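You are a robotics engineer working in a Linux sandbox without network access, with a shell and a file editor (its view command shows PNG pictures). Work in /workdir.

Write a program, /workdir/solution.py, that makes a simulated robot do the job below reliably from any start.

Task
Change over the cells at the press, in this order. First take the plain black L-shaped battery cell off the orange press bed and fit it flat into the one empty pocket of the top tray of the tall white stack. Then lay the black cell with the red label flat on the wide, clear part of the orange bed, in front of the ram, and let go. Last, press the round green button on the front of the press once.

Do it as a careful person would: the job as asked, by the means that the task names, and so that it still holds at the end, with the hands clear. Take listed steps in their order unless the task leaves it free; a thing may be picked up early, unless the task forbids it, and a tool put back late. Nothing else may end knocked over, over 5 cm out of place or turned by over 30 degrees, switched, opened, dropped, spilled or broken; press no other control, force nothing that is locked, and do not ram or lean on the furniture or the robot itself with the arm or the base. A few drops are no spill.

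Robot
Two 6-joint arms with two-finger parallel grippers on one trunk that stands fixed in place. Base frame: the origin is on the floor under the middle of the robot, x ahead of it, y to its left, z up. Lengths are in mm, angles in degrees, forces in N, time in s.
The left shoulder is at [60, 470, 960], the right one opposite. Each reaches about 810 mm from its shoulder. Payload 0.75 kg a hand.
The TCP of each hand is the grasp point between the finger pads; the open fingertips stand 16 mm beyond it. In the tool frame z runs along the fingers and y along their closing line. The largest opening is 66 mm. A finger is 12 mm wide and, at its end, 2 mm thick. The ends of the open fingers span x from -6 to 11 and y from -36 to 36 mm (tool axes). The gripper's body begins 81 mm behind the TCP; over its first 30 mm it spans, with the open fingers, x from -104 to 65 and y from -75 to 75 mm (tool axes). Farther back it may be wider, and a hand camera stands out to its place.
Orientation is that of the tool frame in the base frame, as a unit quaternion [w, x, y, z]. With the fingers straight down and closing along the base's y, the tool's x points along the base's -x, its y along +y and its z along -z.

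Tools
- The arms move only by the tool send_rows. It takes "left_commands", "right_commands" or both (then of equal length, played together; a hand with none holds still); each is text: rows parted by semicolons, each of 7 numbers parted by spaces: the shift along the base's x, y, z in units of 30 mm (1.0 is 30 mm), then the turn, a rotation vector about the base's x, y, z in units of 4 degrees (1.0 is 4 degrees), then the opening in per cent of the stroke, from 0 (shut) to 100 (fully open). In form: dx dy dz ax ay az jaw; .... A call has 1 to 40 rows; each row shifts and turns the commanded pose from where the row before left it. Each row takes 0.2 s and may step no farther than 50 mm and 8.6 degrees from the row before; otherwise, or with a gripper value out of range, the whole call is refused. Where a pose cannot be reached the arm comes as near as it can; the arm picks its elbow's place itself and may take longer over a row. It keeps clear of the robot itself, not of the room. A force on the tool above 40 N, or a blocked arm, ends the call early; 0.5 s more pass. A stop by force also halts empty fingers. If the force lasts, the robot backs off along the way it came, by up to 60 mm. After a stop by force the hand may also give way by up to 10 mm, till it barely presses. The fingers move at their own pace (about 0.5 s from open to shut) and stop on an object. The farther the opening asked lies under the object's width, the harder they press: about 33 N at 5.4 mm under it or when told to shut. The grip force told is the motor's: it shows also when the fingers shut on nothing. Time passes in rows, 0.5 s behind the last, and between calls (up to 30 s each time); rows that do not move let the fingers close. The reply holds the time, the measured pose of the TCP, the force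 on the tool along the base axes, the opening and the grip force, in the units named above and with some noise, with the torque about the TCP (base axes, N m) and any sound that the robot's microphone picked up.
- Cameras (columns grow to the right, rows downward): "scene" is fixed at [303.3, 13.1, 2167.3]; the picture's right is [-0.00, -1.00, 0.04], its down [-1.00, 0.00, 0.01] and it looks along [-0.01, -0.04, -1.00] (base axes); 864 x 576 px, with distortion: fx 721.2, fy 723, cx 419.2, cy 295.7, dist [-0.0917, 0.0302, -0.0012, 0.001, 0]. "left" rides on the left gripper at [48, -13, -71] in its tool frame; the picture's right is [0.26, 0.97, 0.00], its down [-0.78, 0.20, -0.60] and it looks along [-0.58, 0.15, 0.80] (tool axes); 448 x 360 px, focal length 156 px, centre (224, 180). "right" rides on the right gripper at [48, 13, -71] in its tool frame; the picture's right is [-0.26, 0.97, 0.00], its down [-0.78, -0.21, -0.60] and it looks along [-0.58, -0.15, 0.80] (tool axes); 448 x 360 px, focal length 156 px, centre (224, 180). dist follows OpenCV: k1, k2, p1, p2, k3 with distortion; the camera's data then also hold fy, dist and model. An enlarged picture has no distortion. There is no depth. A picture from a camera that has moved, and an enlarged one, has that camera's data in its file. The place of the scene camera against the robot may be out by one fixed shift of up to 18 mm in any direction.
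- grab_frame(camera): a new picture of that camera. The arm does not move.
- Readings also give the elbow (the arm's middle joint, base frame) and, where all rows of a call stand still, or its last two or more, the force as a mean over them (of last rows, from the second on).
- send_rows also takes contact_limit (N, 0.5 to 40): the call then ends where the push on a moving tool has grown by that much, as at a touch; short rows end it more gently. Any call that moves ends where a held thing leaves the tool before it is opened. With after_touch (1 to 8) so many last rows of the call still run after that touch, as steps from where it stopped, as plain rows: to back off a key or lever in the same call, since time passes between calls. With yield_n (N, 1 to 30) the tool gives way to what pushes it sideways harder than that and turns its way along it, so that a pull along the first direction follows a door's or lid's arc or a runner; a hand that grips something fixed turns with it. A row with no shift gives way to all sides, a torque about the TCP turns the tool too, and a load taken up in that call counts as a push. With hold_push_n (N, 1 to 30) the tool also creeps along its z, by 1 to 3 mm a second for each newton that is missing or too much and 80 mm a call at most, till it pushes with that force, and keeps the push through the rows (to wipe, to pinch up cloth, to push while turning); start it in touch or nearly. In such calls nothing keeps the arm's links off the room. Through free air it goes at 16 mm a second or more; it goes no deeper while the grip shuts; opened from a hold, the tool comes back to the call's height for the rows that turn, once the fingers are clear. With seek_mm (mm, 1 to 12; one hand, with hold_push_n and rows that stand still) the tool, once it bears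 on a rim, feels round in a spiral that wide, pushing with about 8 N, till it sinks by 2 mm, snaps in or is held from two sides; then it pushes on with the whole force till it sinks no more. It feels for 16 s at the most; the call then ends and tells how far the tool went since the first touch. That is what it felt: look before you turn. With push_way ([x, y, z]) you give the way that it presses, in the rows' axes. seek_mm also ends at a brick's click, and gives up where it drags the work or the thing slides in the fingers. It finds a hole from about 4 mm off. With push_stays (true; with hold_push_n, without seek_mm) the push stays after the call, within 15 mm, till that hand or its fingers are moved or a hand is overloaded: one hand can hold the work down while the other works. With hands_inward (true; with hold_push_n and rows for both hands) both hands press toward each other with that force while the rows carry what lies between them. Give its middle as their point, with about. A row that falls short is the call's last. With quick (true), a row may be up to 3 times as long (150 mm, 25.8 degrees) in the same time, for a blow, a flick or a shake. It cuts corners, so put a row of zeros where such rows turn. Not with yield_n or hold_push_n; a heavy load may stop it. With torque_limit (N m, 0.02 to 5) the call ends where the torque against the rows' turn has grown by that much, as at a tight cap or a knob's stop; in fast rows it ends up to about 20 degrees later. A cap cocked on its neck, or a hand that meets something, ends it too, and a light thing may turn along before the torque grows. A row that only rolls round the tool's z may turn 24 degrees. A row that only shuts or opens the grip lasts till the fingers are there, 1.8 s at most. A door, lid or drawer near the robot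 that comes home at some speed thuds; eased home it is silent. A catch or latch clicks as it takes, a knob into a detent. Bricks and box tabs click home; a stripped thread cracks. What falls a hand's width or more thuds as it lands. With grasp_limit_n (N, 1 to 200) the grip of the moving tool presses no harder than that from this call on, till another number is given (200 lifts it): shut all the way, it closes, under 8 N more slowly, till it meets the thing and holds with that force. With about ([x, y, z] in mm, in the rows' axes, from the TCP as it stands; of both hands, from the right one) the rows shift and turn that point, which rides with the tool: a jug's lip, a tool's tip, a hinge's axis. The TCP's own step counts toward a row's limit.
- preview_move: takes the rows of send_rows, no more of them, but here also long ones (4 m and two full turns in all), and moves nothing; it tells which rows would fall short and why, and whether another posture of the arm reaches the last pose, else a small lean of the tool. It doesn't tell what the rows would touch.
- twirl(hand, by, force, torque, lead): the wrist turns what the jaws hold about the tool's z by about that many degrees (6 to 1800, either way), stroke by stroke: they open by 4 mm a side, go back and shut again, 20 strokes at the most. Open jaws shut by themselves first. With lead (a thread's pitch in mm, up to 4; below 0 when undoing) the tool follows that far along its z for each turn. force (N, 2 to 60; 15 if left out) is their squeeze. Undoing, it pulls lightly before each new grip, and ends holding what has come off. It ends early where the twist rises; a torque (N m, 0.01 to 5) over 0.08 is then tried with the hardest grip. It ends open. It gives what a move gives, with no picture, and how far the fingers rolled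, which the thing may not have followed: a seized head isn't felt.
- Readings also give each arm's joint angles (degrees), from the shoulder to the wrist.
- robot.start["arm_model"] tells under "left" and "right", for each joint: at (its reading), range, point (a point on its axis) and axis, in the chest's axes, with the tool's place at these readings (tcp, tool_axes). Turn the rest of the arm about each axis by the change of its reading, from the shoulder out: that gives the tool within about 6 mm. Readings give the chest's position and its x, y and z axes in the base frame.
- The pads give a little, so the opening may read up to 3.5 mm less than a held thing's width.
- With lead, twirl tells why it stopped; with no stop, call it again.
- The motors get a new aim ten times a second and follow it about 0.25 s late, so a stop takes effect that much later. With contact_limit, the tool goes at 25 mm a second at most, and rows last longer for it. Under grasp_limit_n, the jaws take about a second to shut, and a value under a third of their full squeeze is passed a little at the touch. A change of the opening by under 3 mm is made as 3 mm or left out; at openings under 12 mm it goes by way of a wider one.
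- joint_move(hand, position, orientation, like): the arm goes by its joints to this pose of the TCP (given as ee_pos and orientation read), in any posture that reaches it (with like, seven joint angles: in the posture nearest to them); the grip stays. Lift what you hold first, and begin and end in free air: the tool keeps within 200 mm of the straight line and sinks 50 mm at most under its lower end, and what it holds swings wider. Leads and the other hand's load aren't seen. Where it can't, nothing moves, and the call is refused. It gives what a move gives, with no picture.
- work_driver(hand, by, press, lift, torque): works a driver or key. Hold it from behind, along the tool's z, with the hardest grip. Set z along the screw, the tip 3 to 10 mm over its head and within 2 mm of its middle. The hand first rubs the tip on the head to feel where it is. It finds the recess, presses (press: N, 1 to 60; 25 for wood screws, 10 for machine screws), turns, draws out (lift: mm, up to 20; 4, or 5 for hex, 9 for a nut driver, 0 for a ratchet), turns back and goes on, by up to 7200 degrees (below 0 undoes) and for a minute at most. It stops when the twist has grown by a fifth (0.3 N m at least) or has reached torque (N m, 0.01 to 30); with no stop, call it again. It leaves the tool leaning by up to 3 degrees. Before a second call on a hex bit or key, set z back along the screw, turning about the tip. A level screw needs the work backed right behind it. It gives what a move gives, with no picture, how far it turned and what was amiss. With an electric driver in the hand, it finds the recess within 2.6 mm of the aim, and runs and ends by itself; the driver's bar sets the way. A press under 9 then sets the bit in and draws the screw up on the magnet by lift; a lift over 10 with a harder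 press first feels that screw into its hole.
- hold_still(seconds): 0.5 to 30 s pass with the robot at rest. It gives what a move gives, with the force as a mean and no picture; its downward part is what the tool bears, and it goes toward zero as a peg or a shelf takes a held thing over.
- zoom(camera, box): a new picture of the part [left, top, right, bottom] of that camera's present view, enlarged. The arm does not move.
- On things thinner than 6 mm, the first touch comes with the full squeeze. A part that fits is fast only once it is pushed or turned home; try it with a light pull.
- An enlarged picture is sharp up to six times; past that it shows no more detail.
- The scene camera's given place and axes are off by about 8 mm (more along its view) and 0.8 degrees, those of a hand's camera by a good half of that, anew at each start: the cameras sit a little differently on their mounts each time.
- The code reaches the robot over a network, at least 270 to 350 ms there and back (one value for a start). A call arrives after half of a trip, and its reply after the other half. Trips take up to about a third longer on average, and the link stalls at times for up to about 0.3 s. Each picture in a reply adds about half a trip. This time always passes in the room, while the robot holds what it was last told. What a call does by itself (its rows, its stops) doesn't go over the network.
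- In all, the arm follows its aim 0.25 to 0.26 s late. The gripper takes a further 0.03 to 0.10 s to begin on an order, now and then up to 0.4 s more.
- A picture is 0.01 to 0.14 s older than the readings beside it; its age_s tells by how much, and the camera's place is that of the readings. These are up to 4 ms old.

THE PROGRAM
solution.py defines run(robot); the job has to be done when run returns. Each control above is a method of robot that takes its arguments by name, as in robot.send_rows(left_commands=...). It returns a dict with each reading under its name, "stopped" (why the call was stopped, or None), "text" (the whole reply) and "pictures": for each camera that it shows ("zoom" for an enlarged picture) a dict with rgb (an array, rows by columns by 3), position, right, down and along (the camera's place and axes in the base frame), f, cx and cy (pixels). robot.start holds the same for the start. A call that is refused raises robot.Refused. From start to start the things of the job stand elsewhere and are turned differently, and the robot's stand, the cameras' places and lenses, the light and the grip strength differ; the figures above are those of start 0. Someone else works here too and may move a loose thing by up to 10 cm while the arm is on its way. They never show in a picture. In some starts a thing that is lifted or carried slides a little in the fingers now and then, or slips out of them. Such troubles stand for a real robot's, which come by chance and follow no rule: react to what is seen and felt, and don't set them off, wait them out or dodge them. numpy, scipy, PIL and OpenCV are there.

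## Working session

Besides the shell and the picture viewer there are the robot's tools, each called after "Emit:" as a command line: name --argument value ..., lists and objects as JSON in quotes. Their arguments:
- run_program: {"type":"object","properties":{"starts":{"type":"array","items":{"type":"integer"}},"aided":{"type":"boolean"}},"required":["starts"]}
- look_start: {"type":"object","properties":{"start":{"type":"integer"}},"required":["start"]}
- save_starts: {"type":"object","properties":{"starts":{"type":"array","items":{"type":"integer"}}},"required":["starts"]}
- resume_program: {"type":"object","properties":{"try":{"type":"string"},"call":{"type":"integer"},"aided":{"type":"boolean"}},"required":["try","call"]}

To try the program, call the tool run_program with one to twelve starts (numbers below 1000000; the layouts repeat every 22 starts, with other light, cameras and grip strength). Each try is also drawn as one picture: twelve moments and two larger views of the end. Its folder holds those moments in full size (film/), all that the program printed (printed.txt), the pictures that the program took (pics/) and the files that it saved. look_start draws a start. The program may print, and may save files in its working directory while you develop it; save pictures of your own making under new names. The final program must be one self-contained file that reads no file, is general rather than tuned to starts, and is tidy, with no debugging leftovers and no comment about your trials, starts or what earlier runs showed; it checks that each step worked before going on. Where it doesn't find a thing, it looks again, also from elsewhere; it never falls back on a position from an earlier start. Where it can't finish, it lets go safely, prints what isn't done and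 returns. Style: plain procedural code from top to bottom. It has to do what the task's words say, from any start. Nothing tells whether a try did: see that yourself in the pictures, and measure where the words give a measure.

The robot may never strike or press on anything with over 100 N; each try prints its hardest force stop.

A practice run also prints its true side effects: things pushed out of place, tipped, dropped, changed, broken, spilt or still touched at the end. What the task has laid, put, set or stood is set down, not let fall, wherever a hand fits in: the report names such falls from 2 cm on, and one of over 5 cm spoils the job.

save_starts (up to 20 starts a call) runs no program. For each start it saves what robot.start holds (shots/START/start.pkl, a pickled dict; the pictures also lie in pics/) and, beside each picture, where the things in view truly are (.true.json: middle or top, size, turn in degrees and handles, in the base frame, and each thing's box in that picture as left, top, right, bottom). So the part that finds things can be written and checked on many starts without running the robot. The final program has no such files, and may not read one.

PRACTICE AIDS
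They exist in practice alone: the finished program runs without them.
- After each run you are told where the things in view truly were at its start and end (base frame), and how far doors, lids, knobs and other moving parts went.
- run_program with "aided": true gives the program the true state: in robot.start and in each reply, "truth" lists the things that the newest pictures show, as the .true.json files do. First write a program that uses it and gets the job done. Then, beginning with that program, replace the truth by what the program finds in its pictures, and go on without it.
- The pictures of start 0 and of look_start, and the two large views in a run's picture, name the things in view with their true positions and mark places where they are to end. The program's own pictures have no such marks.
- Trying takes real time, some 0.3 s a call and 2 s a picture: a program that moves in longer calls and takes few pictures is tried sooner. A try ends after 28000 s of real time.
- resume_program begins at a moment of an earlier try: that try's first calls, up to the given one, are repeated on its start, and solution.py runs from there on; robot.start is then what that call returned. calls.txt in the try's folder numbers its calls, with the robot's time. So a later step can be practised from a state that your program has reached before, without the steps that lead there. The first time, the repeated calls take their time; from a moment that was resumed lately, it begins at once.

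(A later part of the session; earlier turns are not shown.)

View /workdir/v/e.png

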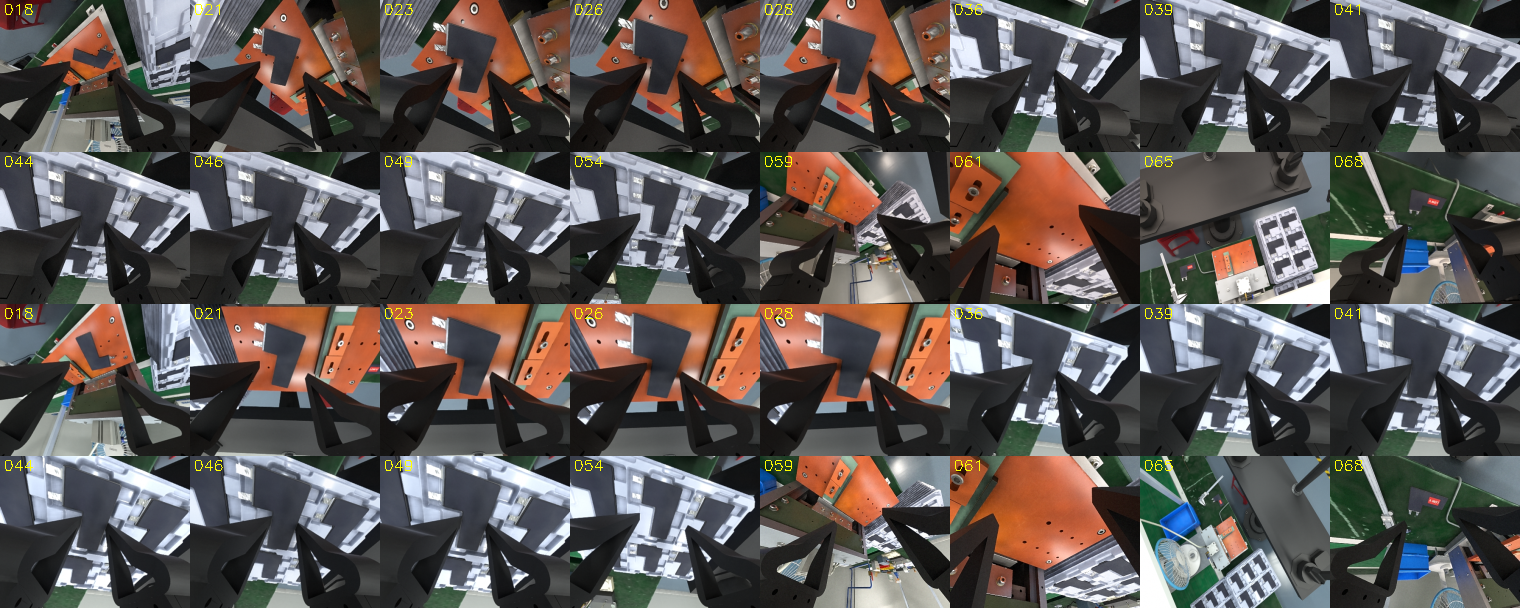

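```bash
cd /workdir; sed -n 1,540p solution.py
```

```text
"""Cell changeover at the press.

The left hand moves the plain cell from the press bed into the empty tray pocket, the right
hand lays the red-label cell on the bed and then presses the green button once.

The scene camera finds the things roughly. The arms' readings are some degrees off, so each
hand then measures its own place by fitting known outlines in its camera's pictures.
Poses are 4 x 4 matrices; lengths are in mm and angles in degrees.
"""
import cv2
import numpy as np
from numpy.linalg import inv, norm
from scipy.optimize import least_squares
from scipy.spatial.transform import Rotation

# Heights of the surfaces that a cell can lie on, and the area in which things are sought.
LEVEL = {"bed": 875.0, "tray": 860.0, "bench": 760.0}
WORK_MIDDLE = [420.0, 0.0]
WORK_REACH = 520.0

# A cell, seen from above in its own frame: x along the long arm, the tabs toward +y.
CELL = np.array([[10.4, 28.7], [10.4, 5.6], [-49, 5.6], [-49, -30.5], [49, -30.5], [49, 28.7]])
CELL_RIMS = (1.9, 3.5)
CELL_HULL = np.array([[x, y, z] for x, y in [(-49, -31), (49, -31), (49, 44), (11, 44), (-49, 6)]
                      for z in (0, 5)])
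LABEL = np.array([[x, y, 4] for x in range(-28, -1, 2) for y in range(-19, -6, 2)])
BARE_FACE = LABEL + [42, 0, 0]
SHORT_ARM = LABEL + [45, 30, 0]
FACE_POINTS = np.array([[-31, -12.5, 4], [0, -12.5, 4], [31, -12.5, 4], [30, 11, 4]])
GRIP_POINT = np.array([0.0, -12.5, 1.5])
GRIP_WIDTH = 36.0

# The tray's pockets about its middle, turned like the cells in them.
POCKETS = np.array([[x, y, 0.0] for x in (-62, 62) for y in (-99, 0, 99)])
STACK_BOX = ([-132, -165, -100], [132, 165, 7])

# The press, in a frame on the middle of its bed's top, x toward the ram.
BED = np.array([[-68, -117], [68, -117], [68, 117], [-68, 117], [-68, -117]])
BED_THICK = 10.0
CLEAR_SPOT = np.array([0.0, 48.0, 0.0])
CLEAR_REACH = 62.0
PRESS_BOXES = [([74, -123, -115], [170, 123, 131]), ([96, -30, 131], [170, 60, 190]),
               ([-46, -57, 0], [68, -19, 15]), ([-68, -117, -65], [74, 117, 0]),
               ([-77, -130, -115], [74, 130, -63])]

# The green button on the press. In its own frame x points up and z out of its face;
# the stroke counter is given in that frame, and so is the lean of the hand that presses it.
BUTTON = np.array([-61.0, -60.0, -39.0])
BUTTON_RADIUS = 10.9
COUNTER = ([-14, 72, -6], [14, 134, -6])
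BUTTON_LEAN = -28

# The hand, in its tool frame. Finger points are for the +y finger with the jaws shut.
STROKE = 66.0
TIP = np.array([3.0, 0.0, 16.0])
TIP_HALF_WIDTH = 4.9
FINGER_EDGES = [([8.2, 2.8, 14.5], [12.3, 11.8, -6], [1, 1, 0], 14),
                ([5.9, 0, 16], [0.1, 0, 16], [0, -1, 1], 8),
                ([-2.6, 0.15, 14], [-12.7, 2.95, -14], [-1, -1, 0], 14)]
FINGER_HULL = np.array([[7.9, 0, 16], [7.9, 2.1, 16], [-1.9, 0, 16], [-1.9, 2.1, 16], [16, 0, -27],
                        [18, 34, -32], [-18, 0, -27], [-18, 30, -27], [22, 36, -62], [22, 0, -62],
                        [-24, 0, -62], [-24, 36, -62]])
HAND_BOXES = [([-24, -75, -100], [24, 75, -81]), ([-104, -23, -128], [-60, 23, -83]),
              ([38, -27, -95], [66, 27, -68]), ([-22, -69, -81], [22, 69, -30]),
              ([-35, -35, -200], [35, 35, -100])]
HAND_POINTS = np.array([[x, y, z] for a, b in HAND_BOXES for x in np.linspace(a[0], b[0], 3)
                        for y in np.linspace(a[1], b[1], 7) for z in np.linspace(a[2], b[2], 3)])
OPEN_FINGERS = np.vstack([(FINGER_HULL + [0, STROKE / 2, 0]) * [1, side, 1] for side in (-1, 1)])

# The arm: which of the seven readings are joints, how far each joint's command has to lead
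# it before it moves, and the least bend of the elbow at which the arm still steers well,
# with the distance from shoulder to wrist at that bend.
JOINTS = [0, 1, 3, 4, 5, 6]
FRICTION_LEAD = np.array([0.17, 1.05, 0.42, 0.1, 0.18, 0.1])
LEAST_ELBOW = 36.0
ARM_LENGTH = 591.0
EASING = (0.45, 0.75, 0.92, 1.0)

# The longest shift of one row: in free air, and onto the button.
FULL_PACE = 48.0
PRESS_PACE = 1.5

# How high over a surface the hand travels, and how far before the button it lines up.
HOVER = 35.0
STANDOFF = 18.0


# ---------------------------------------------------------------- poses

def pose(shift=(0, 0, 0), turn=(0, 0, 0)):
    """The pose with this position and this rotation vector."""
    result = np.eye(4)
    result[:3, :3] = Rotation.from_rotvec(turn, degrees=True).as_matrix()
    result[:3, 3] = shift
    return result


def apply(frame, points):
    return np.asarray(points, float) @ frame[:3, :3].T + frame[:3, 3]


def difference(start, end):
    """The shift and the rotation vector, in base axes, that lead from one pose to another."""
    turn = Rotation.from_matrix(end[:3, :3] @ start[:3, :3].T).as_rotvec(degrees=True)
    return np.concatenate([end[:3, 3] - start[:3, 3], turn])


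def displaced(frame, change):
    """The pose shifted and turned about its own origin, in base axes."""
    result = pose(frame[:3, 3] + change[:3], change[3:])
    result[:3, :3] = result[:3, :3] @ frame[:3, :3]
    return result


def raised(frame, height):
    return pose([0, 0, height]) @ frame


def yawed(frame, angle):
    return displaced(frame, [0, 0, 0, 0, 0, angle])


def heading(frame):
    """How far a pose is turned about the vertical, told by its y axis."""
    return np.degrees(np.arctan2(-frame[0, 1], frame[1, 1]))


def hand_pose(tip, yaw, lean=0.0):
    """Fingers down with their tips at a point. At yaw 0 the camera is on the robot's side;
    a positive lean tips the hand about its closing line toward the camera's side."""
    return pose(tip, [0, 0, yaw]) @ pose(turn=[0, 180 - lean, 0]) @ pose(-TIP)


# ---------------------------------------------------------------- arms

def make_arm(robot, hand, obstacles):
    """All that is known of one arm. 'error' leads from its read pose to its true one, and
    'command' holds the orientation that its motors were last told."""
    start = robot.start
    model = start["arm_model"][hand]
    chest = np.eye(4)
    chest[:3, :3] = np.transpose(start["chest axes"])
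    chest[:3, 3] = start["chest position"]
    axes = np.array(model["axis"])[JOINTS] @ chest[:3, :3].T
    arm = {"robot": robot, "hand": hand, "reply": start, "side": 1 if hand == "left" else -1,
           "axes": axes / norm(axes, axis=1, keepdims=True),
           "pivots": apply(chest, np.array(model["point"])[JOINTS]),
           "zero": np.array(model["at"])[JOINTS], "range": np.array(model["range"])[JOINTS],
           "lead": np.zeros(6), "error": np.zeros(6), "opening": STROKE, "calibrated": False,
           "obstacles": obstacles, "sounds": ""}
    arm["home"] = arm["command"] = read_pose(arm)
    arm["mount"] = inv(arm["home"]) @ camera_pose(start["pictures"][hand])
    return arm


def reading(arm, name):
    return np.array(arm["reply"][f"{arm['hand']}_{name}"], float)


def read_pose(arm):
    result = pose(reading(arm, "ee_pos"))
    result[:3, :3] = Rotation.from_quat(np.roll(reading(arm, "orientation"), -1)).as_matrix()
    return result


def true_pose(arm):
    return displaced(read_pose(arm), arm["error"])


def bearing(arm, point):
    """The direction in which a point lies from the arm's shoulder."""
    return np.degrees(np.arctan2(point[1] - arm["pivots"][0, 1], point[0] - arm["pivots"][0, 0]))


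def forward(arm, angles):
    """The tool's pose at these joint angles, and its change per degree of each joint."""
    turns = Rotation.from_rotvec(arm["axes"] * (angles - arm["zero"])[:, None], degrees=True)
    frame, axes, pivots = np.eye(4), [], []
    for axis, pivot, turn in zip(arm["axes"], arm["pivots"], turns.as_matrix()):
        axes.append(frame[:3, :3] @ axis)
        pivots.append(apply(frame, pivot))
        joint = np.eye(4)
        joint[:3, :3], joint[:3, 3] = turn, pivot - turn @ pivot
        frame = frame @ joint
    frame = frame @ arm["home"]
    sweep = np.radians(np.cross(axes, frame[:3, 3] - pivots))
    return frame, np.hstack([sweep, axes]).T


def solve(arm, goal, angles):
    """Joint angles, near the given ones, that bring the read pose as near the goal as can be."""
    low, high = arm["range"].T + [[3], [-3]]
    low[2], low[5], high[5] = LEAST_ELBOW - 15, -np.inf, np.inf
    for _ in range(15):
        frame, rates = forward(arm, angles)
        change = np.linalg.lstsq(rates, difference(frame, goal), rcond=1e-4)[0]
        last, angles = angles, np.clip(angles + change / max(1, abs(change).max() / 30), low, high)
        if abs(angles - last).max() < 0.02:
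            break
    return angles


def joints(arm):
    return solve(arm, read_pose(arm), reading(arm, "joint angles")[JOINTS])


def posture(arm, goal):
    """The joint angles for a true pose, elbow up and with the wrist's roll within a half turn."""
    goal = displaced(goal, -arm["error"])
    waist = -arm["side"] * bearing(arm, goal[:3, 3])
    angles = solve(arm, goal, np.array([waist, 20, 80, 0, 80, waist + arm["side"] * heading(goal)]))
    angles[5] = (angles[5] + 180) % 360 - 180
    return angles


def within_reach(arm, goal):
    """The pose, drawn toward the shoulder as far as the arm's length demands."""
    wrist = apply(displaced(goal, -arm["error"]) @ inv(arm["home"]), arm["pivots"][4])
    x, y, z = wrist - arm["pivots"][1]
    excess = 1 - np.sqrt(max(ARM_LENGTH ** 2 - z ** 2, 0)) / np.hypot(x, y)
    return pose(max(excess, 0) * np.array([-x, -y, 0])) @ goal


def trace(arm, goals):
    """The joint angles along straight lines through true poses, kept within reach. The hand turns
    about the vertical, so that what it holds stays level, and the way round that the wrist allows."""
    here, path = true_pose(arm), [joints(arm)]
    for goal in goals:
        end = within_reach(arm, goal)
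        swing = posture(arm, end) - path[-1]
        yaw = heading(end) - heading(here)
        yaw += 360 * round((arm["side"] * (swing[5] - swing[0]) - yaw) / 360)
        change = difference(here, yawed(end, -yaw))
        count = int(max(norm(change[:3]) / 25, (norm(change[3:]) + abs(yaw)) / 7)) + 1
        for part in np.arange(1, count + 1) / count:
            point = within_reach(arm, yawed(displaced(here, part * change), part * yaw))
            path.append(solve(arm, displaced(point, -arm["error"]), path[-1]))
        here = end
    return path


def send(arm, steps):
    """Play steps (shift and rotation vector); returns whether they were cut short."""
    rows = []
    for change in steps:
        count = int(max(norm(change[:3]) / FULL_PACE, norm(change[3:]) / 8.4)) + 1
        numbers = [*change[:3] / count / 30, *change[3:] / count / 4, 100 * arm["opening"] / STROKE]
        rows += [" ".join(f"{number:.4f}" for number in numbers)] * count
    for first in range(0, len(rows), 40):
        commands = {arm["hand"] + "_commands": ";".join(rows[first:first + 40])}
        try:
            reply = arm["reply"] = arm["robot"].send_rows(**commands)
        except arm["robot"].Refused:
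            return True
        arm["sounds"] += " ".join(line for line in reply["text"].split("\n") if "heard" in line)
        if reply["stopped"] or "out of reach" in reply["text"]:
            return True
    return False


def move(arm, *goals, touch=False):
    """Go through true poses, leading each joint by its friction; returns whether it was stopped.
    With 'touch' the last pose may lie behind a surface, on which the hand then rests."""
    path, lead = trace(arm, goals), arm["lead"]
    path[-1:] = [path[-2] + part * (path[-1] - path[-2]) for part in EASING]
    aims = [forward(arm, path[0] + lead)[0]]
    for last, angles in zip(path, path[1:]):
        lead = np.clip(lead + 20 * (angles - last), -FRICTION_LEAD, FRICTION_LEAD)
        aims.append(forward(arm, angles + lead)[0])
    sag = difference(aims[0], arm["command"])
    aims = [displaced(aim, sag) for aim in aims]
    stopped = send(arm, [difference(*pair) for pair in zip(aims, aims[1:])] + [np.zeros(6)] * 2)
    reached = joints(arm)
    arm["lead"], arm["command"] = lead + path[-1] - reached, aims[-1]
    if stopped:
        arm["lead"], arm["command"] = np.zeros(6), read_pose(arm)
    elif not touch:
        stuck = np.clip(arm["lead"], -FRICTION_LEAD, FRICTION_LEAD)
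        arm["lead"] = np.where(abs(reached - path[0]) > 0.3, lead, stuck)
    return stopped


def clearance(arm, points):
    """The least distance between points in the room and the obstacles found so far."""
    least = np.inf
    for frame, low, high in arm["obstacles"]:
        local = apply(inv(frame), points)
        gap = np.maximum(low - local, local - high)
        least = min(least, (norm(np.maximum(gap, 0), axis=1) + np.minimum(gap.max(1), 0)).min())
    return least


def above_obstacles(arm, goal):
    """The pose, raised till the hand and its open fingers are well clear of the obstacles."""
    while clearance(arm, apply(goal, np.vstack([HAND_POINTS, OPEN_FINGERS]))) < 25:
        goal = within_reach(arm, raised(goal, 10))
    return goal


def strain(arm, angles):
    """0 for an easy posture; it grows near obstacles and near the limits of the joints."""
    body = apply(displaced(forward(arm, angles)[0], arm["error"]), HAND_POINTS)
    return (max(0, 12 - clearance(arm, body)) ** 2 / 4 + max(0, LEAST_ELBOW + 8 - angles[2]) ** 2 / 8
            + max(0, abs(angles[5]) - 155) ** 2 / 8)


def travel(arm, goal):
    """Go up, across and down to a pose, turning at the end of the way that has more room."""
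    here, best = true_pose(arm), None
    for rise in (0, 40, 80):
        top = max(here[2, 3], goal[2, 3]) + rise
        start, end = raised(here, top - here[2, 3]), raised(goal, top - goal[2, 3])
        for place, turn in ((end, start), (start, end)):
            corner = turn.copy()
            corner[:3, 3] = place[:3, 3]
            goals = [start, corner, end, goal]
            cost = max(strain(arm, angles) for angles in trace(arm, goals)) + rise / 20
            if best is None or cost < best[0]:
                best = cost, goals
        if best[0] < rise / 20 + 2:
            break
    return move(arm, *best[1])


def set_opening(arm, opening):
    arm["opening"] = opening
    send(arm, [np.zeros(6)] * 3)


def holding(arm):
    return arm["opening"] < GRIP_WIDTH and abs(reading(arm, "grip_width") - GRIP_WIDTH + 1.5) < 5


def park(arm):
    """Lift the hand and take it out to its side, clear of the work and of the scene camera's view."""
    here, rest = true_pose(arm), hand_pose([330, 540 * arm["side"], 1060], 0)
    if norm(here[:3, 3] - rest[:3, 3]) > 60:
        lifted = raised(here, max(0, 1000 - here[2, 3]))
        move(arm, lifted, pose(rest[:3, 3] - lifted[:3, 3]) @ lifted, rest)


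# ---------------------------------------------------------------- pictures

def camera_pose(picture):
    result = pose(picture["position"])
    axes = np.transpose([picture["right"], picture["down"], picture["along"]])
    result[:3, :3] = Rotation.from_matrix(axes).as_matrix()
    return result


def pixels(picture, points):
    """Where points, given in the camera's frame, show in the picture."""
    middle = np.array([picture["cx"], picture["cy"]]) - 0.5
    return points[..., :2] / np.maximum(points[..., 2:], 1.0) * picture["f"] + middle


def sample(image, places, outside=None):
    places = np.clip(places, -1e4, 1e4).astype(np.float32)
    border = cv2.BORDER_REPLICATE if outside is None else cv2.BORDER_CONSTANT
    return cv2.remap(image, places[..., 0], places[..., 1], cv2.INTER_LINEAR,
                     borderMode=border, borderValue=outside or 0)


def probe(picture, image, frame, points):
    """What an image of the picture holds at points given in a frame; 0 outside the picture."""
    return sample(image, pixels(picture, apply(inv(picture["eye"]) @ frame, points))[None], 0.0)[0]


def take(robot, camera, points=None):
    """A picture without distortion, enlarged round points given in the camera's frame.
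    Its 'eye' is the camera's pose and its 'clear' marks the pixels that are not hidden."""
    whole = robot.start["pictures"][camera]
    size = np.array(whole["rgb"].shape[1::-1])
    corner, span = np.zeros(2), size
    if points is not None:
        places = np.clip(pixels(whole, points), 0, size)
        low, high = places.min(0), places.max(0)
        span = size * np.clip(((high - low) / size).max(), 0.2, 1)
        corner = np.clip((low + high - span) / 2, 0, size - span)
    box = [int(round(edge)) for edge in (*corner, *(corner + span))]
    picture = dict(robot.zoom(camera=camera, box=box)["pictures"]["zoom"])
    picture["eye"] = camera_pose(picture)
    picture["clear"] = np.ones(picture["rgb"].shape[:2], np.float32)
    return picture


def hide(picture, points, margin):
    """Leave out the part of a picture that a body covers, given by its corners in the room."""
    corners = pixels(picture, apply(inv(picture["eye"]), points)).clip(-2e4, 2e4).astype(np.int32)
    picture["clear"] = picture["clear"].copy()
    hull = cv2.convexHull(corners)
    cv2.fillConvexPoly(picture["clear"], hull, 0)
    cv2.polylines(picture["clear"], [hull], True, 0, int(2 * picture["f"] * np.radians(margin)) + 1)


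def look_down(robot):
    """The scene camera's picture of the work area."""
    area = [[WORK_MIDDLE[0] + x, WORK_MIDDLE[1] + y, LEVEL["bench"]]
            for x in (-WORK_REACH / 2, WORK_REACH / 2) for y in (-WORK_REACH, WORK_REACH)]
    return take(robot, "scene", apply(inv(camera_pose(robot.start["pictures"]["scene"])), area))


def look(arm):
    """A picture of the hand's camera, with the fingers left out."""
    picture, tool = take(arm["robot"], arm["hand"]), true_pose(arm)
    picture["eye"] = tool @ arm["mount"]
    finger = FINGER_HULL + [0, reading(arm, "grip_width") / 2, 0]
    for side in (-1, 1):
        hide(picture, apply(tool, finger * [1, side, 1]), 1.3 if arm["calibrated"] else 4.5)
    return picture


def contrast(picture, ground):
    """An image in which that ground is bright and a black thing on it is dark."""
    red, green, blue = cv2.split(picture["rgb"].astype(np.float32))
    if ground == "bed":
        return red - blue
    if ground in ("bench", "button"):
        return 3 * np.maximum(green - (red + blue) / 2, -12)
    return 100 * np.log((red + green + blue) / 3 + 10)


def unlikeness(picture, cell):
    """An image that is dark where the picture has the colour of this cell, whatever lies round it."""
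    rgb = picture["rgb"].astype(np.float32)
    return norm(rgb - np.median(probe(picture, rgb, cell, BARE_FACE), axis=0), axis=2)


def ground_map(picture, ground):
    """+1 where the picture shows that ground's colour, -1 where it shows something else."""
    red, green, blue = cv2.split(cv2.GaussianBlur(picture["rgb"].astype(np.float32), (0, 0), 1))
    white = np.minimum(np.minimum(red, green), blue)
    greenness = (green - np.maximum(red, blue)) / (green + 10)
    shares = {"bed": ((red - blue) / (red + 20) - 0.28) / 0.08,
              "tray": (white / np.percentile(white, 97) - 0.52) / 0.08,
              "bench": (greenness - 0.03) / 0.05, "button": (greenness - 0.3) / 0.08}
    shares["any"] = np.max([shares["bed"], shares["tray"], shares["bench"]], axis=0)
    return np.clip(shares[ground], -1, 1) * picture["clear"]


def search(picture, ground, shapes, place, reach, turn):
    """Match flat shapes in the plane of 'place', within a reach and a turn of it. Each shape
    is an outline with what is expected inside and round it: the ground (+) or not (-).
    Returns the best pose and its score, which is 1 for a whole and perfect match."""
    grain = 2.0 if reach < 150 else 3.0
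    half = int((max(norm(shape[0], axis=1).max() for shape in shapes) + 12) / grain)
    cells = int(reach / grain)
    x, y = np.meshgrid(*[np.arange(-cells - half, cells + half + 1) * grain] * 2)
    places = pixels(picture, apply(inv(picture["eye"]) @ place, np.dstack([x, y, 0 * x])))
    view = sample(ground_map(picture, ground), places, outside=0.0)
    pattern = np.zeros((2 * half + 1,) * 2, np.float32)
    for corners, inside, around in shapes:
        inner = np.zeros(pattern.shape, np.uint8)
        cv2.fillPoly(inner, [np.round((corners / grain + half) * 16).astype(np.int32)], 1, shift=4)
        ring = (cv2.distanceTransform(1 - inner, cv2.DIST_L2, 3) * grain <= 10) & (inner == 0)
        pattern += (inside * (inner / inner.sum()) + around * ring / ring.sum()) / 2 / len(shapes)

    def match(yaw):
        turned = cv2.warpAffine(pattern, cv2.getRotationMatrix2D((half, half), -yaw, 1), pattern.shape)
        scores = cv2.matchTemplate(view, turned, cv2.TM_CCORR)
        row, column = np.unravel_index(scores.argmax(), scores.shape)
        return float(scores.max()), (column - cells) * grain, (row - cells) * grain, yaw

    rough = max(match(float(yaw)) for yaw in range(-turn, turn + 1, 5))
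    score, x, y, yaw = max(match(rough[3] + step) for step in range(-2, 3))
    return place @ pose([x, y, 0], [0, 0, yaw]), score


def outline(shape, low, high, offsets=((0, 0, 0),)):
    """Edge points of slabs: their lower and upper rim, the way along them and the way outward."""
    points, ways = [], []
    for start, end in zip(shape, shape[1:]):
        length = norm(end - start)
        for along in np.arange(3.5, length - 3, 2.5):
            points.append([*(start + (end - start) * along / length), 0])
            ways.append([*(end - start) / length, 0])
    points = np.vstack([np.add(points, offset) for offset in offsets])
    ways = np.tile(ways, (len(offsets), 1))
    return points + [0, 0, low], points + [0, 0, high], ways, np.cross(ways, [0, 0, 1])


def finger_edges(opening):
    points, ways, outward = [], [], []
    for mirror in ([1, -1, 1], [1, 1, 1]):
        for start, end, out, count in FINGER_EDGES:
            points += list((np.linspace(start, end, count) + [0, opening / 2, 0]) * mirror)
            ways += [np.subtract(end, start) * mirror / norm(np.subtract(end, start))] * count
            outward += [np.multiply(out, mirror)] * count
    return np.array(points), np.array(points), np.array(ways), np.array(outward)


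def find_steps(image, places, normals, reach):
    """The strongest rise of the image along each normal: how far off it lies, and its height."""
    offsets = np.arange(-reach - 1.5, reach + 1.6, 0.5)
    lines = places[:, None] + offsets[:, None] * normals[:, None]
    sideways = (normals[:, ::-1] * [1, -1])[:, None]
    profile = np.mean([sample(image, lines + k * sideways) for k in (-2, -1, 0, 1, 2)], axis=0)
    rise = profile[:, 4:] - profile[:, :-4]
    peak = rise[:, 1:-1].argmax(axis=1) + 1
    before, top, after = (rise[np.arange(len(rise)), peak + k] for k in (-1, 0, 1))
    fine = np.clip((before - after) / np.minimum(before - 2 * top + after, -1e-6), -2, 2) / 4
    return offsets[2:-2][peak] + fine, top * (top >= np.maximum(before, after))


def fit(picture, image, edges, guess, doubt):
    """Refine a thing's pose so that its edges lie on rises of the image. 'doubt' tells how far
    the guess may be off along and about the thing's axes. Returns the pose, the share of the
    visible edge points that agree with it, and their number."""
    low, high, ways, outward = edges
    start, doubt = inv(picture["eye"]) @ guess, np.array(doubt, float)
    change = np.zeros(6)
    for reach in (doubt[:3].max() + 2) * np.array([1, 0.7, 0.45, 0.3, 0.15, 0, 0]):
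        frame = start @ pose(change[:3], change[3:])
        facing = np.sum((inv(frame)[:3, 3] - high) * outward, axis=1) > 0
        points = np.where(facing[:, None], low, high)
        places = pixels(picture, apply(frame, points))
        seen = sample(picture["clear"], places[None], outside=0.0)[0] > 0.99
        seen &= apply(frame, points)[:, 2] > 20
        if seen.sum() < 15:
            return guess, 0.0, 0
        points, places = points[seen], places[seen]
        normals = (pixels(picture, apply(frame, points + ways[seen])) - places)[:, ::-1] * [1, -1]
        away = pixels(picture, apply(frame, points + outward[seen])) - places
        normals *= (np.sign(np.sum(normals * away, axis=1)) / norm(normals, axis=1))[:, None]
        scale = picture["f"] / np.median(apply(frame, points)[:, 2])
        span = max(2.5, reach * scale)
        offsets, heights = find_steps(image, places, normals, round(span))
        strong = heights > max(8, 0.25 * np.percentile(heights, 70))
        found = places + offsets[:, None] * normals
        noise = max(0.35, 0.15 * scale, (span - 2.5) / 4)

        def misses(trial):
            moved = pixels(picture, apply(start @ pose(trial[:3], trial[3:]), points))
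            return np.sum((moved - found) * normals, axis=1)

        def cost(trial):
            gaps = misses(trial)[strong] / noise
            return np.concatenate([np.sign(gaps) * np.sqrt(np.log1p(gaps ** 2)) / 2, trial / doubt])

        change = least_squares(cost, change, x_scale=doubt, max_nfev=15).x
```

```bash
cd /workdir; sed -n 541,1081p solution.py
```

```text
    agree = strong & (abs(misses(change)) < max(1.0, 0.5 * scale))
    return guess @ pose(change[:3], change[3:]), agree.mean(), int(agree.sum())


# ---------------------------------------------------------------- finding things

def work_area(ground, yaw=0):
    return pose([*WORK_MIDDLE, LEVEL[ground]], [0, 0, yaw])


def view_pose(arm, point, distance, lean=15):
    """The hand at a distance from a point, pointing at it from the shoulder's side."""
    return within_reach(arm, hand_pose(point, bearing(arm, point), lean) @ pose([0, 0, -distance]))


def survey(arm, find, *details):
    """Seek a thing with the scene camera and, failing that, with the hand's from above."""
    park(arm)
    for across in (None, None, 300, 0, -150):
        if across is None:
            found = find(look_down(arm["robot"]), *details)
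        else:
            move(arm, view_pose(arm, [WORK_MIDDLE[0], across * arm["side"], LEVEL["bed"]], 230))
            found = find(look(arm), *details)
        if found is not None:
            return found
    return None


def find_bed(picture):
    """The press bed as a ground: its name, its pose and what it looks like."""
    shapes = [(BED, 1, -1)]
    found, score = search(picture, "bed", shapes, work_area("bed"), WORK_REACH, 40)
    if score < 0.45:
        return None
    return {"name": "bed", "pose": found, "reach": 170, "slack": 3.0, "shapes": shapes,
            "colour": "any", "edges": outline(BED, -BED_THICK, 0)}


def match_tray(picture, place, reach):
    """The tray with five cells and an empty pocket, as a ground, with the score of the match."""
    trays = []
    for empty, pocket in enumerate(POCKETS):
        filled = np.delete(POCKETS, empty, axis=0)
        shapes = [(CELL + other[:2], -1, 1) for other in filled] + [(CELL + pocket[:2], 2, 0)]
        found, score = search(picture, "tray", shapes, place, reach, 5)
        trays.append({"name": "tray", "pose": found, "reach": 160, "slack": 1.2, "shapes": shapes,
                      "edges": outline(CELL, *CELL_RIMS, filled), "filled": filled, "pocket": pocket,
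                      "score": score})
    return max(trays, key=lambda tray: tray["score"])


def find_tray(picture):
    cell, _ = search(picture, "tray", [(CELL, -1, 1)], work_area("tray"), WORK_REACH, 180)
    tray = match_tray(picture, work_area("tray", heading(cell)), WORK_REACH)
    return tray if tray["score"] > 0.4 else None


def has_label(picture, cell):
    red, green, blue = probe(picture, picture["rgb"].astype(np.float32), cell, LABEL).T
    return np.mean(red > 1.35 * np.maximum(green, blue) + 15) > 0.15


def search_cell(picture, ground, place, reach, turn):
    return search(picture, ground.get("colour", ground["name"]), [(CELL, -1, 1)], place, reach, turn)


def match_cell(picture, ground, labelled):
    """The best match of a loose cell, with or without the label, on a ground.
    A dark strip is no cell: the ground then shows where the short arm should be."""
    picture, bare = dict(picture), ground_map(picture, ground["name"])
    for pocket in ground.get("filled", []):
        hide(picture, apply(ground["pose"], CELL_HULL + pocket), 0)
    for _ in range(4):
        rough, score = search_cell(picture, ground, ground["pose"], ground["reach"], 180)
        if score < 0.35:
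            break
        cell = measure_cell(picture, ground, rough, [6, 6, 6, 4, 4, 4])
        if (cell is not None and has_label(picture, cell) == labelled
                and np.mean(probe(picture, bare, cell, SHORT_ARM) > 0) < 0.2):
            return cell, score
        hide(picture, apply(rough, CELL_HULL), 0)
    return None, 0.0


def find_cell(picture, grounds, labelled):
    """The ground on which the loose cell lies, and its rough pose."""
    matches = [(*match_cell(picture, ground, labelled), ground) for ground in grounds]
    cell, score, ground = max(matches, key=lambda match: match[1])
    return None if cell is None else (ground, cell)


def fix(arm, picture, ground, anew=False):
    """Correct the hand's error by where the bed or the tray shows in its picture. It is sought
    widely if asked for anew, or if it is not where it was expected."""
    if "edges" not in ground:
        return True
    name, edges = ground["name"], ground["edges"]
    image = contrast(picture, name) * (-1 if name == "bed" else 1)
    fits = []
    for doubt in ([4, 4, 4, 2, 2, 2], [8, 8, 5, 3, 3, 3], [15, 15, 8, 3, 3, 3]):
        fits.append(fit(picture, image, edges, ground["pose"], doubt))
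        if fits[-1][1] > 0.7:
            break
    anew = anew or max(share for _, share, _ in fits) < 0.5
    if anew:
        guess, _ = search(picture, name, ground["shapes"], ground["pose"], 70, 10)
        fits += [fit(picture, image, edges, guess @ pose(turn=tilt), [10, 10, 10, 4, 4, 4])
                 for tilt in ([0, 0, 0], [4, 0, 0], [-4, 0, 0], [0, 4, 0], [0, -4, 0])]
    seen, share, count = max(fits, key=lambda result: result[2])
    if share < 0.5 or count < (40 if anew else 25):
        return False
    arm["error"] = difference(read_pose(arm), ground["pose"] @ inv(seen) @ true_pose(arm))
    ground[arm["hand"]] = arm["error"]
    picture["eye"] = true_pose(arm) @ arm["mount"]
    return True


def recall(arm, ground):
    """Take up the hand's error that was last measured over a ground."""
    arm["error"] = ground.get(arm["hand"], arm["error"])


def measure_cell(picture, ground, guess, doubt):
    """The exact pose of a cell that shows against a ground near the guess, or None."""
    edges = outline(CELL, *CELL_RIMS)
    cell, share, count = fit(picture, contrast(picture, ground["name"]), edges, guess, doubt)
    if share > 0.7 and count > 25:
        return cell
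    cell, share, count = fit(picture, unlikeness(picture, guess), edges, guess, doubt)
    return cell if share > 0.7 and count > 25 else None


def calibrate_camera(arm, ground, spot):
    """Find where the camera sits on the hand from its view of the fingers over a bright spot."""
    fits = []
    for distance in (45, 35, 60):
        travel(arm, view_pose(arm, spot, distance) @ pose([distance / 2 + 10, 0, 0]))
        edges = finger_edges(reading(arm, "grip_width"))
        around = [[x, y, z] for x, z in ((22, 16), (-22, -18)) for y in (-55, 55)]
        picture = take(arm["robot"], arm["hand"], apply(inv(arm["mount"]), around))
        picture["eye"] = arm["mount"]
        image = contrast(picture, ground["name"])
        fits += [fit(picture, image, edges, pose([x, y, z]), [5, 5, 5, 0.5, 0.5, 0.5])
                 for x in (-5, 5) for y in (-4, 4) for z in (-5, 5)]
        fingers, share, _ = max(fits, key=lambda result: result[2])
        if share > 0.6:
            break
    if share > 0.4:
        arm["error"] = ground[arm["hand"]] = difference(read_pose(arm), true_pose(arm) @ fingers)
        arm["mount"], arm["calibrated"] = inv(fingers) @ arm["mount"], True


def visit_bed(arm, bed):
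    """Look at the bed from above and measure the hand's place by it."""
    for distance in (130, 170, 100):
        travel(arm, view_pose(arm, apply(bed["pose"], CLEAR_SPOT / 2), distance))
        if fix(arm, look(arm), bed, anew=True):
            return True
    return False


def visit_tray(arm, rough):
    """Look at the tray from above: which pocket is empty, and where the hand is over it."""
    for distance in (200, 240, 160):
        travel(arm, view_pose(arm, rough["pose"][:3, 3], distance, lean=5))
        picture = look(arm)
        tray = match_tray(picture, rough["pose"], 160)
        pitch = [np.ptp(POCKETS[:, 0]), np.ptp(POCKETS[:, 1]) / 2, 1]
        rows = np.round(apply(inv(rough["pose"]), tray["pose"][:3, 3]) / pitch)
        tray["pose"] = rough["pose"] @ pose(rows * pitch)
        if fix(arm, picture, tray, anew=True):
            check = match_tray(picture, tray["pose"], 6)
            if check["score"] > 0.6 and (check["pocket"] == tray["pocket"]).all():
                return tray
    return None


# ---------------------------------------------------------------- moving a cell

def track_cell(picture, ground, guess):
    """The exact pose of a loose cell that still lies at or near the guess, or None."""
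    cell = measure_cell(picture, ground, guess, [4, 4, 3, 2, 2, 2])
    if cell is None:
        rough, _ = search_cell(picture, ground, guess, 22, 10)
        cell = measure_cell(picture, ground, rough, [6, 6, 6, 4, 4, 4])
    return cell


def locate(arm, grounds, labelled, ground, guess):
    """Find the loose cell: at the guess, then near it, then anywhere.
    Returns its ground, its exact pose and the picture that shows it."""
    if guess is not None:
        picture = look(arm)
        cell = track_cell(picture, ground, guess) if fix(arm, picture, ground) else None
        if cell is not None:
            return ground, cell, picture
    for _ in range(3):
        if guess is None:
            ground, guess = survey(arm, find_cell, grounds, labelled) or (None, None)
        if guess is None:
            break
        recall(arm, ground)
        for distance in (110, 150):
            travel(arm, above_obstacles(arm, view_pose(arm, guess[:3, 3], distance)))
            picture = look(arm)
            if fix(arm, picture, ground, anew=True):
                cell, _ = match_cell(picture, ground, labelled)
                if cell is not None:
                    return ground, cell, picture
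        guess = None
    return None, None, None


def strain_at(arm, cell, grip):
    """The arm's strain with the hand just over a pose that is given in the cell's frame."""
    return strain(arm, posture(arm, raised(cell, 10) @ grip))


def list_grips(arm, cell, targets, ground):
    """The ways to hold the cell across its long arm, with the hand's pose and the fingertips in
    the cell's frame. The cost is low where the hand has reach and room at both ends."""
    for flip in (0, 180):
        for lean in (0, 8, -8, 15, -15, 22, 28, -22):
            lift = TIP_HALF_WIDTH * abs(np.sin(np.radians(lean)))
            centred = hand_pose(GRIP_POINT + [0, 0, lift], flip, lean)
            arrival, target = min((strain_at(arm, place, centred) + rank, rank)
                                  for rank, place in enumerate(targets))
            for aside in (0, -4.5, 4.5, -9, 9):
                grip, opening = pose([0, aside, 0]) @ centred, min(STROKE, GRIP_WIDTH + 12 + 2 * abs(aside))
                tips = GRIP_POINT + [[x, aside + side * (opening / 2 + 1), 0]
                                     for x in (-5, 0, 5) for side in (-1, 1)]
                obstructed = ground["name"] == "bed" and clearance(arm, apply(raised(cell, 8), tips)) < 2
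                cost = (strain_at(arm, cell, grip) + arrival + 20 * obstructed
                        + ((lean - 5) / 15) ** 2 + abs(aside) / 9)
                yield {"cost": cost, "grip": grip, "opening": opening, "tips": tips,
                       "target": targets[target], "choice": (flip, lean, aside)}


def plan_grip(arm, cell, targets, picture, ground, failed):
    """The best grip whose fingertips come down on free ground and that has not failed before."""
    free, plans = ground_map(picture, ground["name"]), list(list_grips(arm, cell, targets, ground))
    for plan in plans:
        blocked = np.mean(probe(picture, free, cell, plan["tips"]) < -0.5)
        plan["cost"] += 20 * blocked + 6 * failed.count(plan["choice"])
    return min(plans, key=lambda plan: plan["cost"])


def has_room(arm, cell, targets, bed, limit):
    return any(plan["cost"] < limit for plan in list_grips(arm, cell, targets, bed))


def way_to_room(arm, cell, targets, bed):
    """The least free shift along the bed after which a cramped cell can be gripped, or None."""
    if has_room(arm, cell, targets, bed, 12):
        return None
    for length in (15, 30, 45, 60):
        for angle in (180, 135, -135, 90, -90):
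            way = length * yawed(bed["pose"], angle)[:3, 0]
            place = pose(way) @ cell
            supported = (abs(apply(inv(bed["pose"]), place[:3, 3])[:2]) < BED.max(0) - 12).all()
            free = clearance(arm, apply(place, outline(CELL, 8, 8)[0])) > -3
            if supported and free and has_room(arm, place, targets, bed, 6):
                return way
    return None


def follow_cell(arm, cell, grip, ground):
    """Where the cell lies now; None if it is gone or was moved to where this grip has less room."""
    picture = look(arm)
    fix(arm, picture, ground)
    seen = track_cell(picture, ground, cell)
    if seen is None or strain_at(arm, seen, grip) > strain_at(arm, cell, grip) + 8:
        return None
    return seen


def slide(arm, cell, bed, way):
    """Press the shut fingertips on the leading part of a cell's face and draw it along the bed."""
    tip = max(apply(cell, FACE_POINTS), key=lambda point: point @ way)
    grip = min((inv(cell) @ hand_pose(tip, heading(bed["pose"]) + yaw, lean)
                for lean in (15, 28, 40) for yaw in (0, -25, 25)),
               key=lambda grip: strain_at(arm, cell, grip))
    stopped = travel(arm, raised(cell @ grip, HOVER))
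    cell = follow_cell(arm, cell, grip, bed)
    if not stopped and cell is not None:
        arm["opening"] = 0
        for part, height in ((0, 10), (0, -4), (1 + 6 / norm(way), -4)):
            if move(arm, raised(pose(part * way) @ cell @ grip, height), touch=height < 0):
                break
        move(arm, raised(true_pose(arm), HOVER))
        set_opening(arm, STROKE)


def pick(arm, cell, grip, opening, ground):
    """Bring the fingertips down on the ground beside the cell, grip it and lift it.
    Returns the cell's pose in the hand, or None with the hand empty and clear."""
    stopped = travel(arm, raised(cell @ grip, HOVER))
    settled, stalled, depth = False, False, 0
    for _ in range(9):
        cell = follow_cell(arm, cell, grip, ground)
        if stopped or cell is None:
            break
        along, across, above = apply(inv(cell), true_pose(arm)[:3, 3]) - grip[:3, 3]
        lined_up = abs(along) < 7 and abs(across) < 4
        settled = lined_up and above < (4 if stalled else -0.5)
        if settled or (depth and above + depth > 12):
            break
        depth = min(depth + 2, 7) if lined_up and above < 18 else 0
        arm["opening"], level = opening, read_pose(arm)[2, 3]
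        stopped = move(arm, raised(cell @ grip, -depth or 10), touch=depth > 0)
        stalled = depth > 0 and level - read_pose(arm)[2, 3] < 0.5
    if settled:
        move(arm, true_pose(arm))
        held = inv(true_pose(arm)) @ cell @ pose([0, grip[1, 3] - GRIP_POINT[1], 0])
        set_opening(arm, 0)
        if holding(arm):
            move(arm, raised(true_pose(arm), HOVER))
        if holding(arm):
            return held
    let_go(arm)
    return None


def let_go(arm):
    """Open a little where the hand is, lift it clear and open it fully."""
    if arm["opening"] < GRIP_WIDTH:
        set_opening(arm, GRIP_WIDTH + 4)
    move(arm, raised(true_pose(arm), 12), raised(true_pose(arm), HOVER))
    set_opening(arm, STROKE)


def look_with_cell(arm, ground, held):
    """Measure the hand's pose over the ground; returns the cell's pose in the hand."""
    picture, tool = look(arm), true_pose(arm)
    image, edges = contrast(picture, ground["name"]), outline(CELL, *CELL_RIMS)
    near, far = (fit(picture, image, edges, tool @ held, doubt)
                 for doubt in ([3, 1.5, 0.7, 1, 1.5, 1], [8, 1.5, 2, 1, 6, 1]))
    cell, share, count = far if far[1] > near[1] + 0.25 else near
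    if share > 0.55 and count > 25:
        held = inv(tool) @ cell
    hide(picture, apply(tool @ held, CELL_HULL), 1.5)
    fix(arm, picture, ground)
    return held


def put(arm, held, target, ground):
    """Carry the cell over the target, line it up, set it down and let go.
    Returns False if it left the fingers before that."""
    recall(arm, ground)
    travel(arm, raised(target, HOVER) @ inv(held))
    stalled = False
    for step in range(12):
        if not holding(arm):
            break
        held = look_with_cell(arm, ground, held)
        miss = difference(target, true_pose(arm) @ held)
        off = max(norm(miss[:2]), norm(miss[3:5]) / 2.5, abs(miss[5])) / ground["slack"] / (1 + step / 8)
        if miss[2] < (4.5 if stalled else 2.5) and off < 2:
            break
        down, level = (miss[2] < 18 and off < 1) or step > 9, read_pose(arm)[2, 3]
        move(arm, raised(target, -1.5 if down else 12) @ inv(held), touch=down)
        stalled = down and level - read_pose(arm)[2, 3] < 0.5
    kept = holding(arm)
    let_go(arm)
    return kept


def lies_in_pocket(cell, pocket):
    corners = apply(inv(pocket) @ cell, np.c_[CELL, 0 * CELL[:, 0]])
    return abs(corners[:, :2] - CELL).max() < 5.5 and corners[:, 2].max() < 2.2


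def lies_on_bed(cell, spot):
    corners = apply(inv(spot) @ cell, np.c_[CELL, 0 * CELL[:, 0]])
    return abs(corners[:, :2]).max() < CLEAR_REACH and corners[:, 2].max() < 4


def transfer(arm, labelled, grounds, goal, targets, lies_right):
    """Move a cell to one of the targets on the goal's ground, until it is seen to lie right."""
    ground, cell, failed, slides = None, None, [], 0
    for tries_left in range(12, -1, -1):
        ground, cell, picture = locate(arm, grounds, labelled, ground, cell)
        if cell is None:
            return False
        if ground is goal and lies_right(cell, targets[0]):
            return True
        way = way_to_room(arm, cell, targets, ground) if ground["name"] == "bed" and slides < 3 else None
        plan = plan_grip(arm, cell, targets, picture, ground, failed)
        if not tries_left or (way is None and plan["cost"] > 60):
            return False
        if way is not None:
            slide(arm, cell, ground, way)
            cell, slides = pose(way) @ cell, slides + 1
            continue
        held = pick(arm, cell, plan["grip"], plan["opening"], ground)
        if held is None:
            failed.append(plan["choice"])
        else:
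            ground, cell = (goal, plan["target"]) if put(arm, held, plan["target"], goal) else (None, None)


# ---------------------------------------------------------------- the button

def look_at(arm, points):
    """An enlarged picture of the hand's camera round points in the room."""
    eye = true_pose(arm) @ arm["mount"]
    picture = take(arm["robot"], arm["hand"], apply(inv(eye), points))
    picture["eye"] = eye
    return picture


def measure_button(arm, guess):
    """The pose of the green disc near a guess, or None."""
    picture = look_at(arm, apply(guess, [[x, y, 0] for x in (-42, 42) for y in (-42, 42)]))
    outward = np.array([[np.cos(angle), np.sin(angle), 0] for angle in np.radians(range(0, 360, 8))])
    rim = BUTTON_RADIUS * outward
    rough, score = search(picture, "button", [(rim[:, :2], 1, -1)], guess, 30, 0)
    rough[:3, :3] = guess[:3, :3]
    edges = rim, rim, np.cross([0, 0, 1], outward), outward
    face, share, _ = fit(picture, -contrast(picture, "button"), edges, rough, [3, 3, 3, 0.3, 0.3, 0.1])
    return face if score > 0.4 and share > 0.6 else None


def read_counter(arm, face):
    """Which parts of the press's stroke counter are lit, at two pixels a millimetre."""
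    low, high = COUNTER
    x, y = np.meshgrid(np.arange(low[0], high[0], 0.5), np.arange(low[1], high[1], 0.5), indexing="ij")
    points = apply(face, np.dstack([x, y, 0 * x + low[2]]))
    picture = look_at(arm, points.reshape(-1, 3))
    red = sample(picture["rgb"], pixels(picture, apply(inv(picture["eye"]), points)))[..., 0]
    return (red > max(120, 0.75 * np.percentile(red, 98))).astype(np.uint8)


def counter_changed(before, after):
    """Whether a digit has changed, however the two views are laid on each other."""
    def unmatched(first, second):
        return int(np.sum(first > cv2.dilate(second, np.ones((3, 3), np.uint8))))

    shifted = [np.roll(after, (x, y), (0, 1)) for x in range(-6, 7) for y in range(-8, 9)]
    least = min(unmatched(before, other) + unmatched(other, before) for other in shifted)
    return min(before.sum(), after.sum()) > 100 and least > 15


def before_button(face, distance):
    """The hand with the leading corner of its fingertips this far before the button's middle."""
    lean = np.radians(abs(BUTTON_LEAN))
    corner = TIP_HALF_WIDTH * np.array([np.cos(lean), 0, -np.sin(lean)])
    return face @ hand_pose([0, 0, distance] - corner, 0, BUTTON_LEAN)


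def face_button(arm, face):
    """Line the open fingers up before the button near a guess; returns its pose, or None."""
    for step in range(7):
        face = measure_button(arm, face)
        if face is None:
            break
        if norm(difference(true_pose(arm), before_button(face, STANDOFF))[:3]) < 1 + step / 2:
            return face
        move(arm, before_button(face, STANDOFF))
    return None


def tap(arm, face, depth):
    """Ease the fingertips in and take them off in one quick row, so that the button cannot chatter."""
    move(arm, before_button(face, 6))
    outward = np.append(face[:3, 2], [0, 0, 0])
    way = difference(before_button(face, -depth), true_pose(arm)) @ outward
    count = int(abs(way) / PRESS_PACE) + 1
    send(arm, [-way / count * outward] * count + [(FULL_PACE - 1) * outward, np.zeros(6)])
    arm["lead"] = np.zeros(6)


def push_button(arm, face, depth):
    """Push with the shut fingertips; returns whether the press clicked or counted."""
    set_opening(arm, 0)
    count, arm["sounds"] = read_counter(arm, face), ""
    tap(arm, face, depth)
    move(arm, before_button(face, STANDOFF))
    answered = counter_changed(count, read_counter(arm, face)) or "click" in arm["sounds"]
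    set_opening(arm, STROKE)
    return answered


def press_button(arm, bed):
    """Press the green button, and come again only if that failed. The hand comes down close
    before it, since farther back the wrist would meet the robot's own trunk."""
    expected = bed["pose"] @ pose(BUTTON, [0, -90, 0])
    for distance, depth in ((40, 6), (32, 8), (46, 10), (36, 12)):
        travel(arm, before_button(expected, distance))
        face = face_button(arm, expected)
        done = face is not None and push_button(arm, face, depth)
        move(arm, raised(before_button(expected, 46), 50))
        if done:
            return True
    return False


# ---------------------------------------------------------------- the job

def change_over(left, right, obstacles):
    """Do the three steps in their order; returns what is not done, or None."""
    park(left)
    park(right)
    bed = survey(left, find_bed)
    if not bed:
        return "all three steps, as the press bed was not found"
    obstacles += [(bed["pose"], *box) for box in PRESS_BOXES]
    tray = survey(left, find_tray)
    tray = tray and visit_tray(left, tray)
    if not tray:
        return "all three steps, as the empty pocket was not found"
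    obstacles.append((tray["pose"], *STACK_BOX))
    bench = {"name": "bench", "pose": work_area("bench"), "reach": WORK_REACH}

    pocket = tray["pose"] @ pose(tray["pocket"])
    calibrate_camera(left, tray, pocket[:3, 3])
    if not transfer(left, False, [bed, tray, bench], tray, [pocket], lies_in_pocket):
        return "all three steps, as the plain cell could not be brought into its pocket"
    park(left)

    spot = bed["pose"] @ pose(CLEAR_SPOT)
    spots = [yawed(spot, yaw) for yaw in (-90, 0, 180, 90)]
    if not visit_bed(right, bed):
        return "the red-label cell and the button, as the right hand did not find the bed"
    calibrate_camera(right, bed, spot[:3, 3])
    if not transfer(right, True, [bench, bed], bed, spots, lies_on_bed):
        return "the red-label cell and the button, as the cell could not be laid on the bed"

    if not press_button(right, bed):
        return "the green button, as it was not found or the press did not answer to it"
    return None


def run(robot):
    obstacles = []
    left, right = make_arm(robot, "left", obstacles), make_arm(robot, "right", obstacles)
    missing = change_over(left, right, obstacles)
    park(left)
    park(right)
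    print(f"Not done: {missing}." if missing else "Done.")
```

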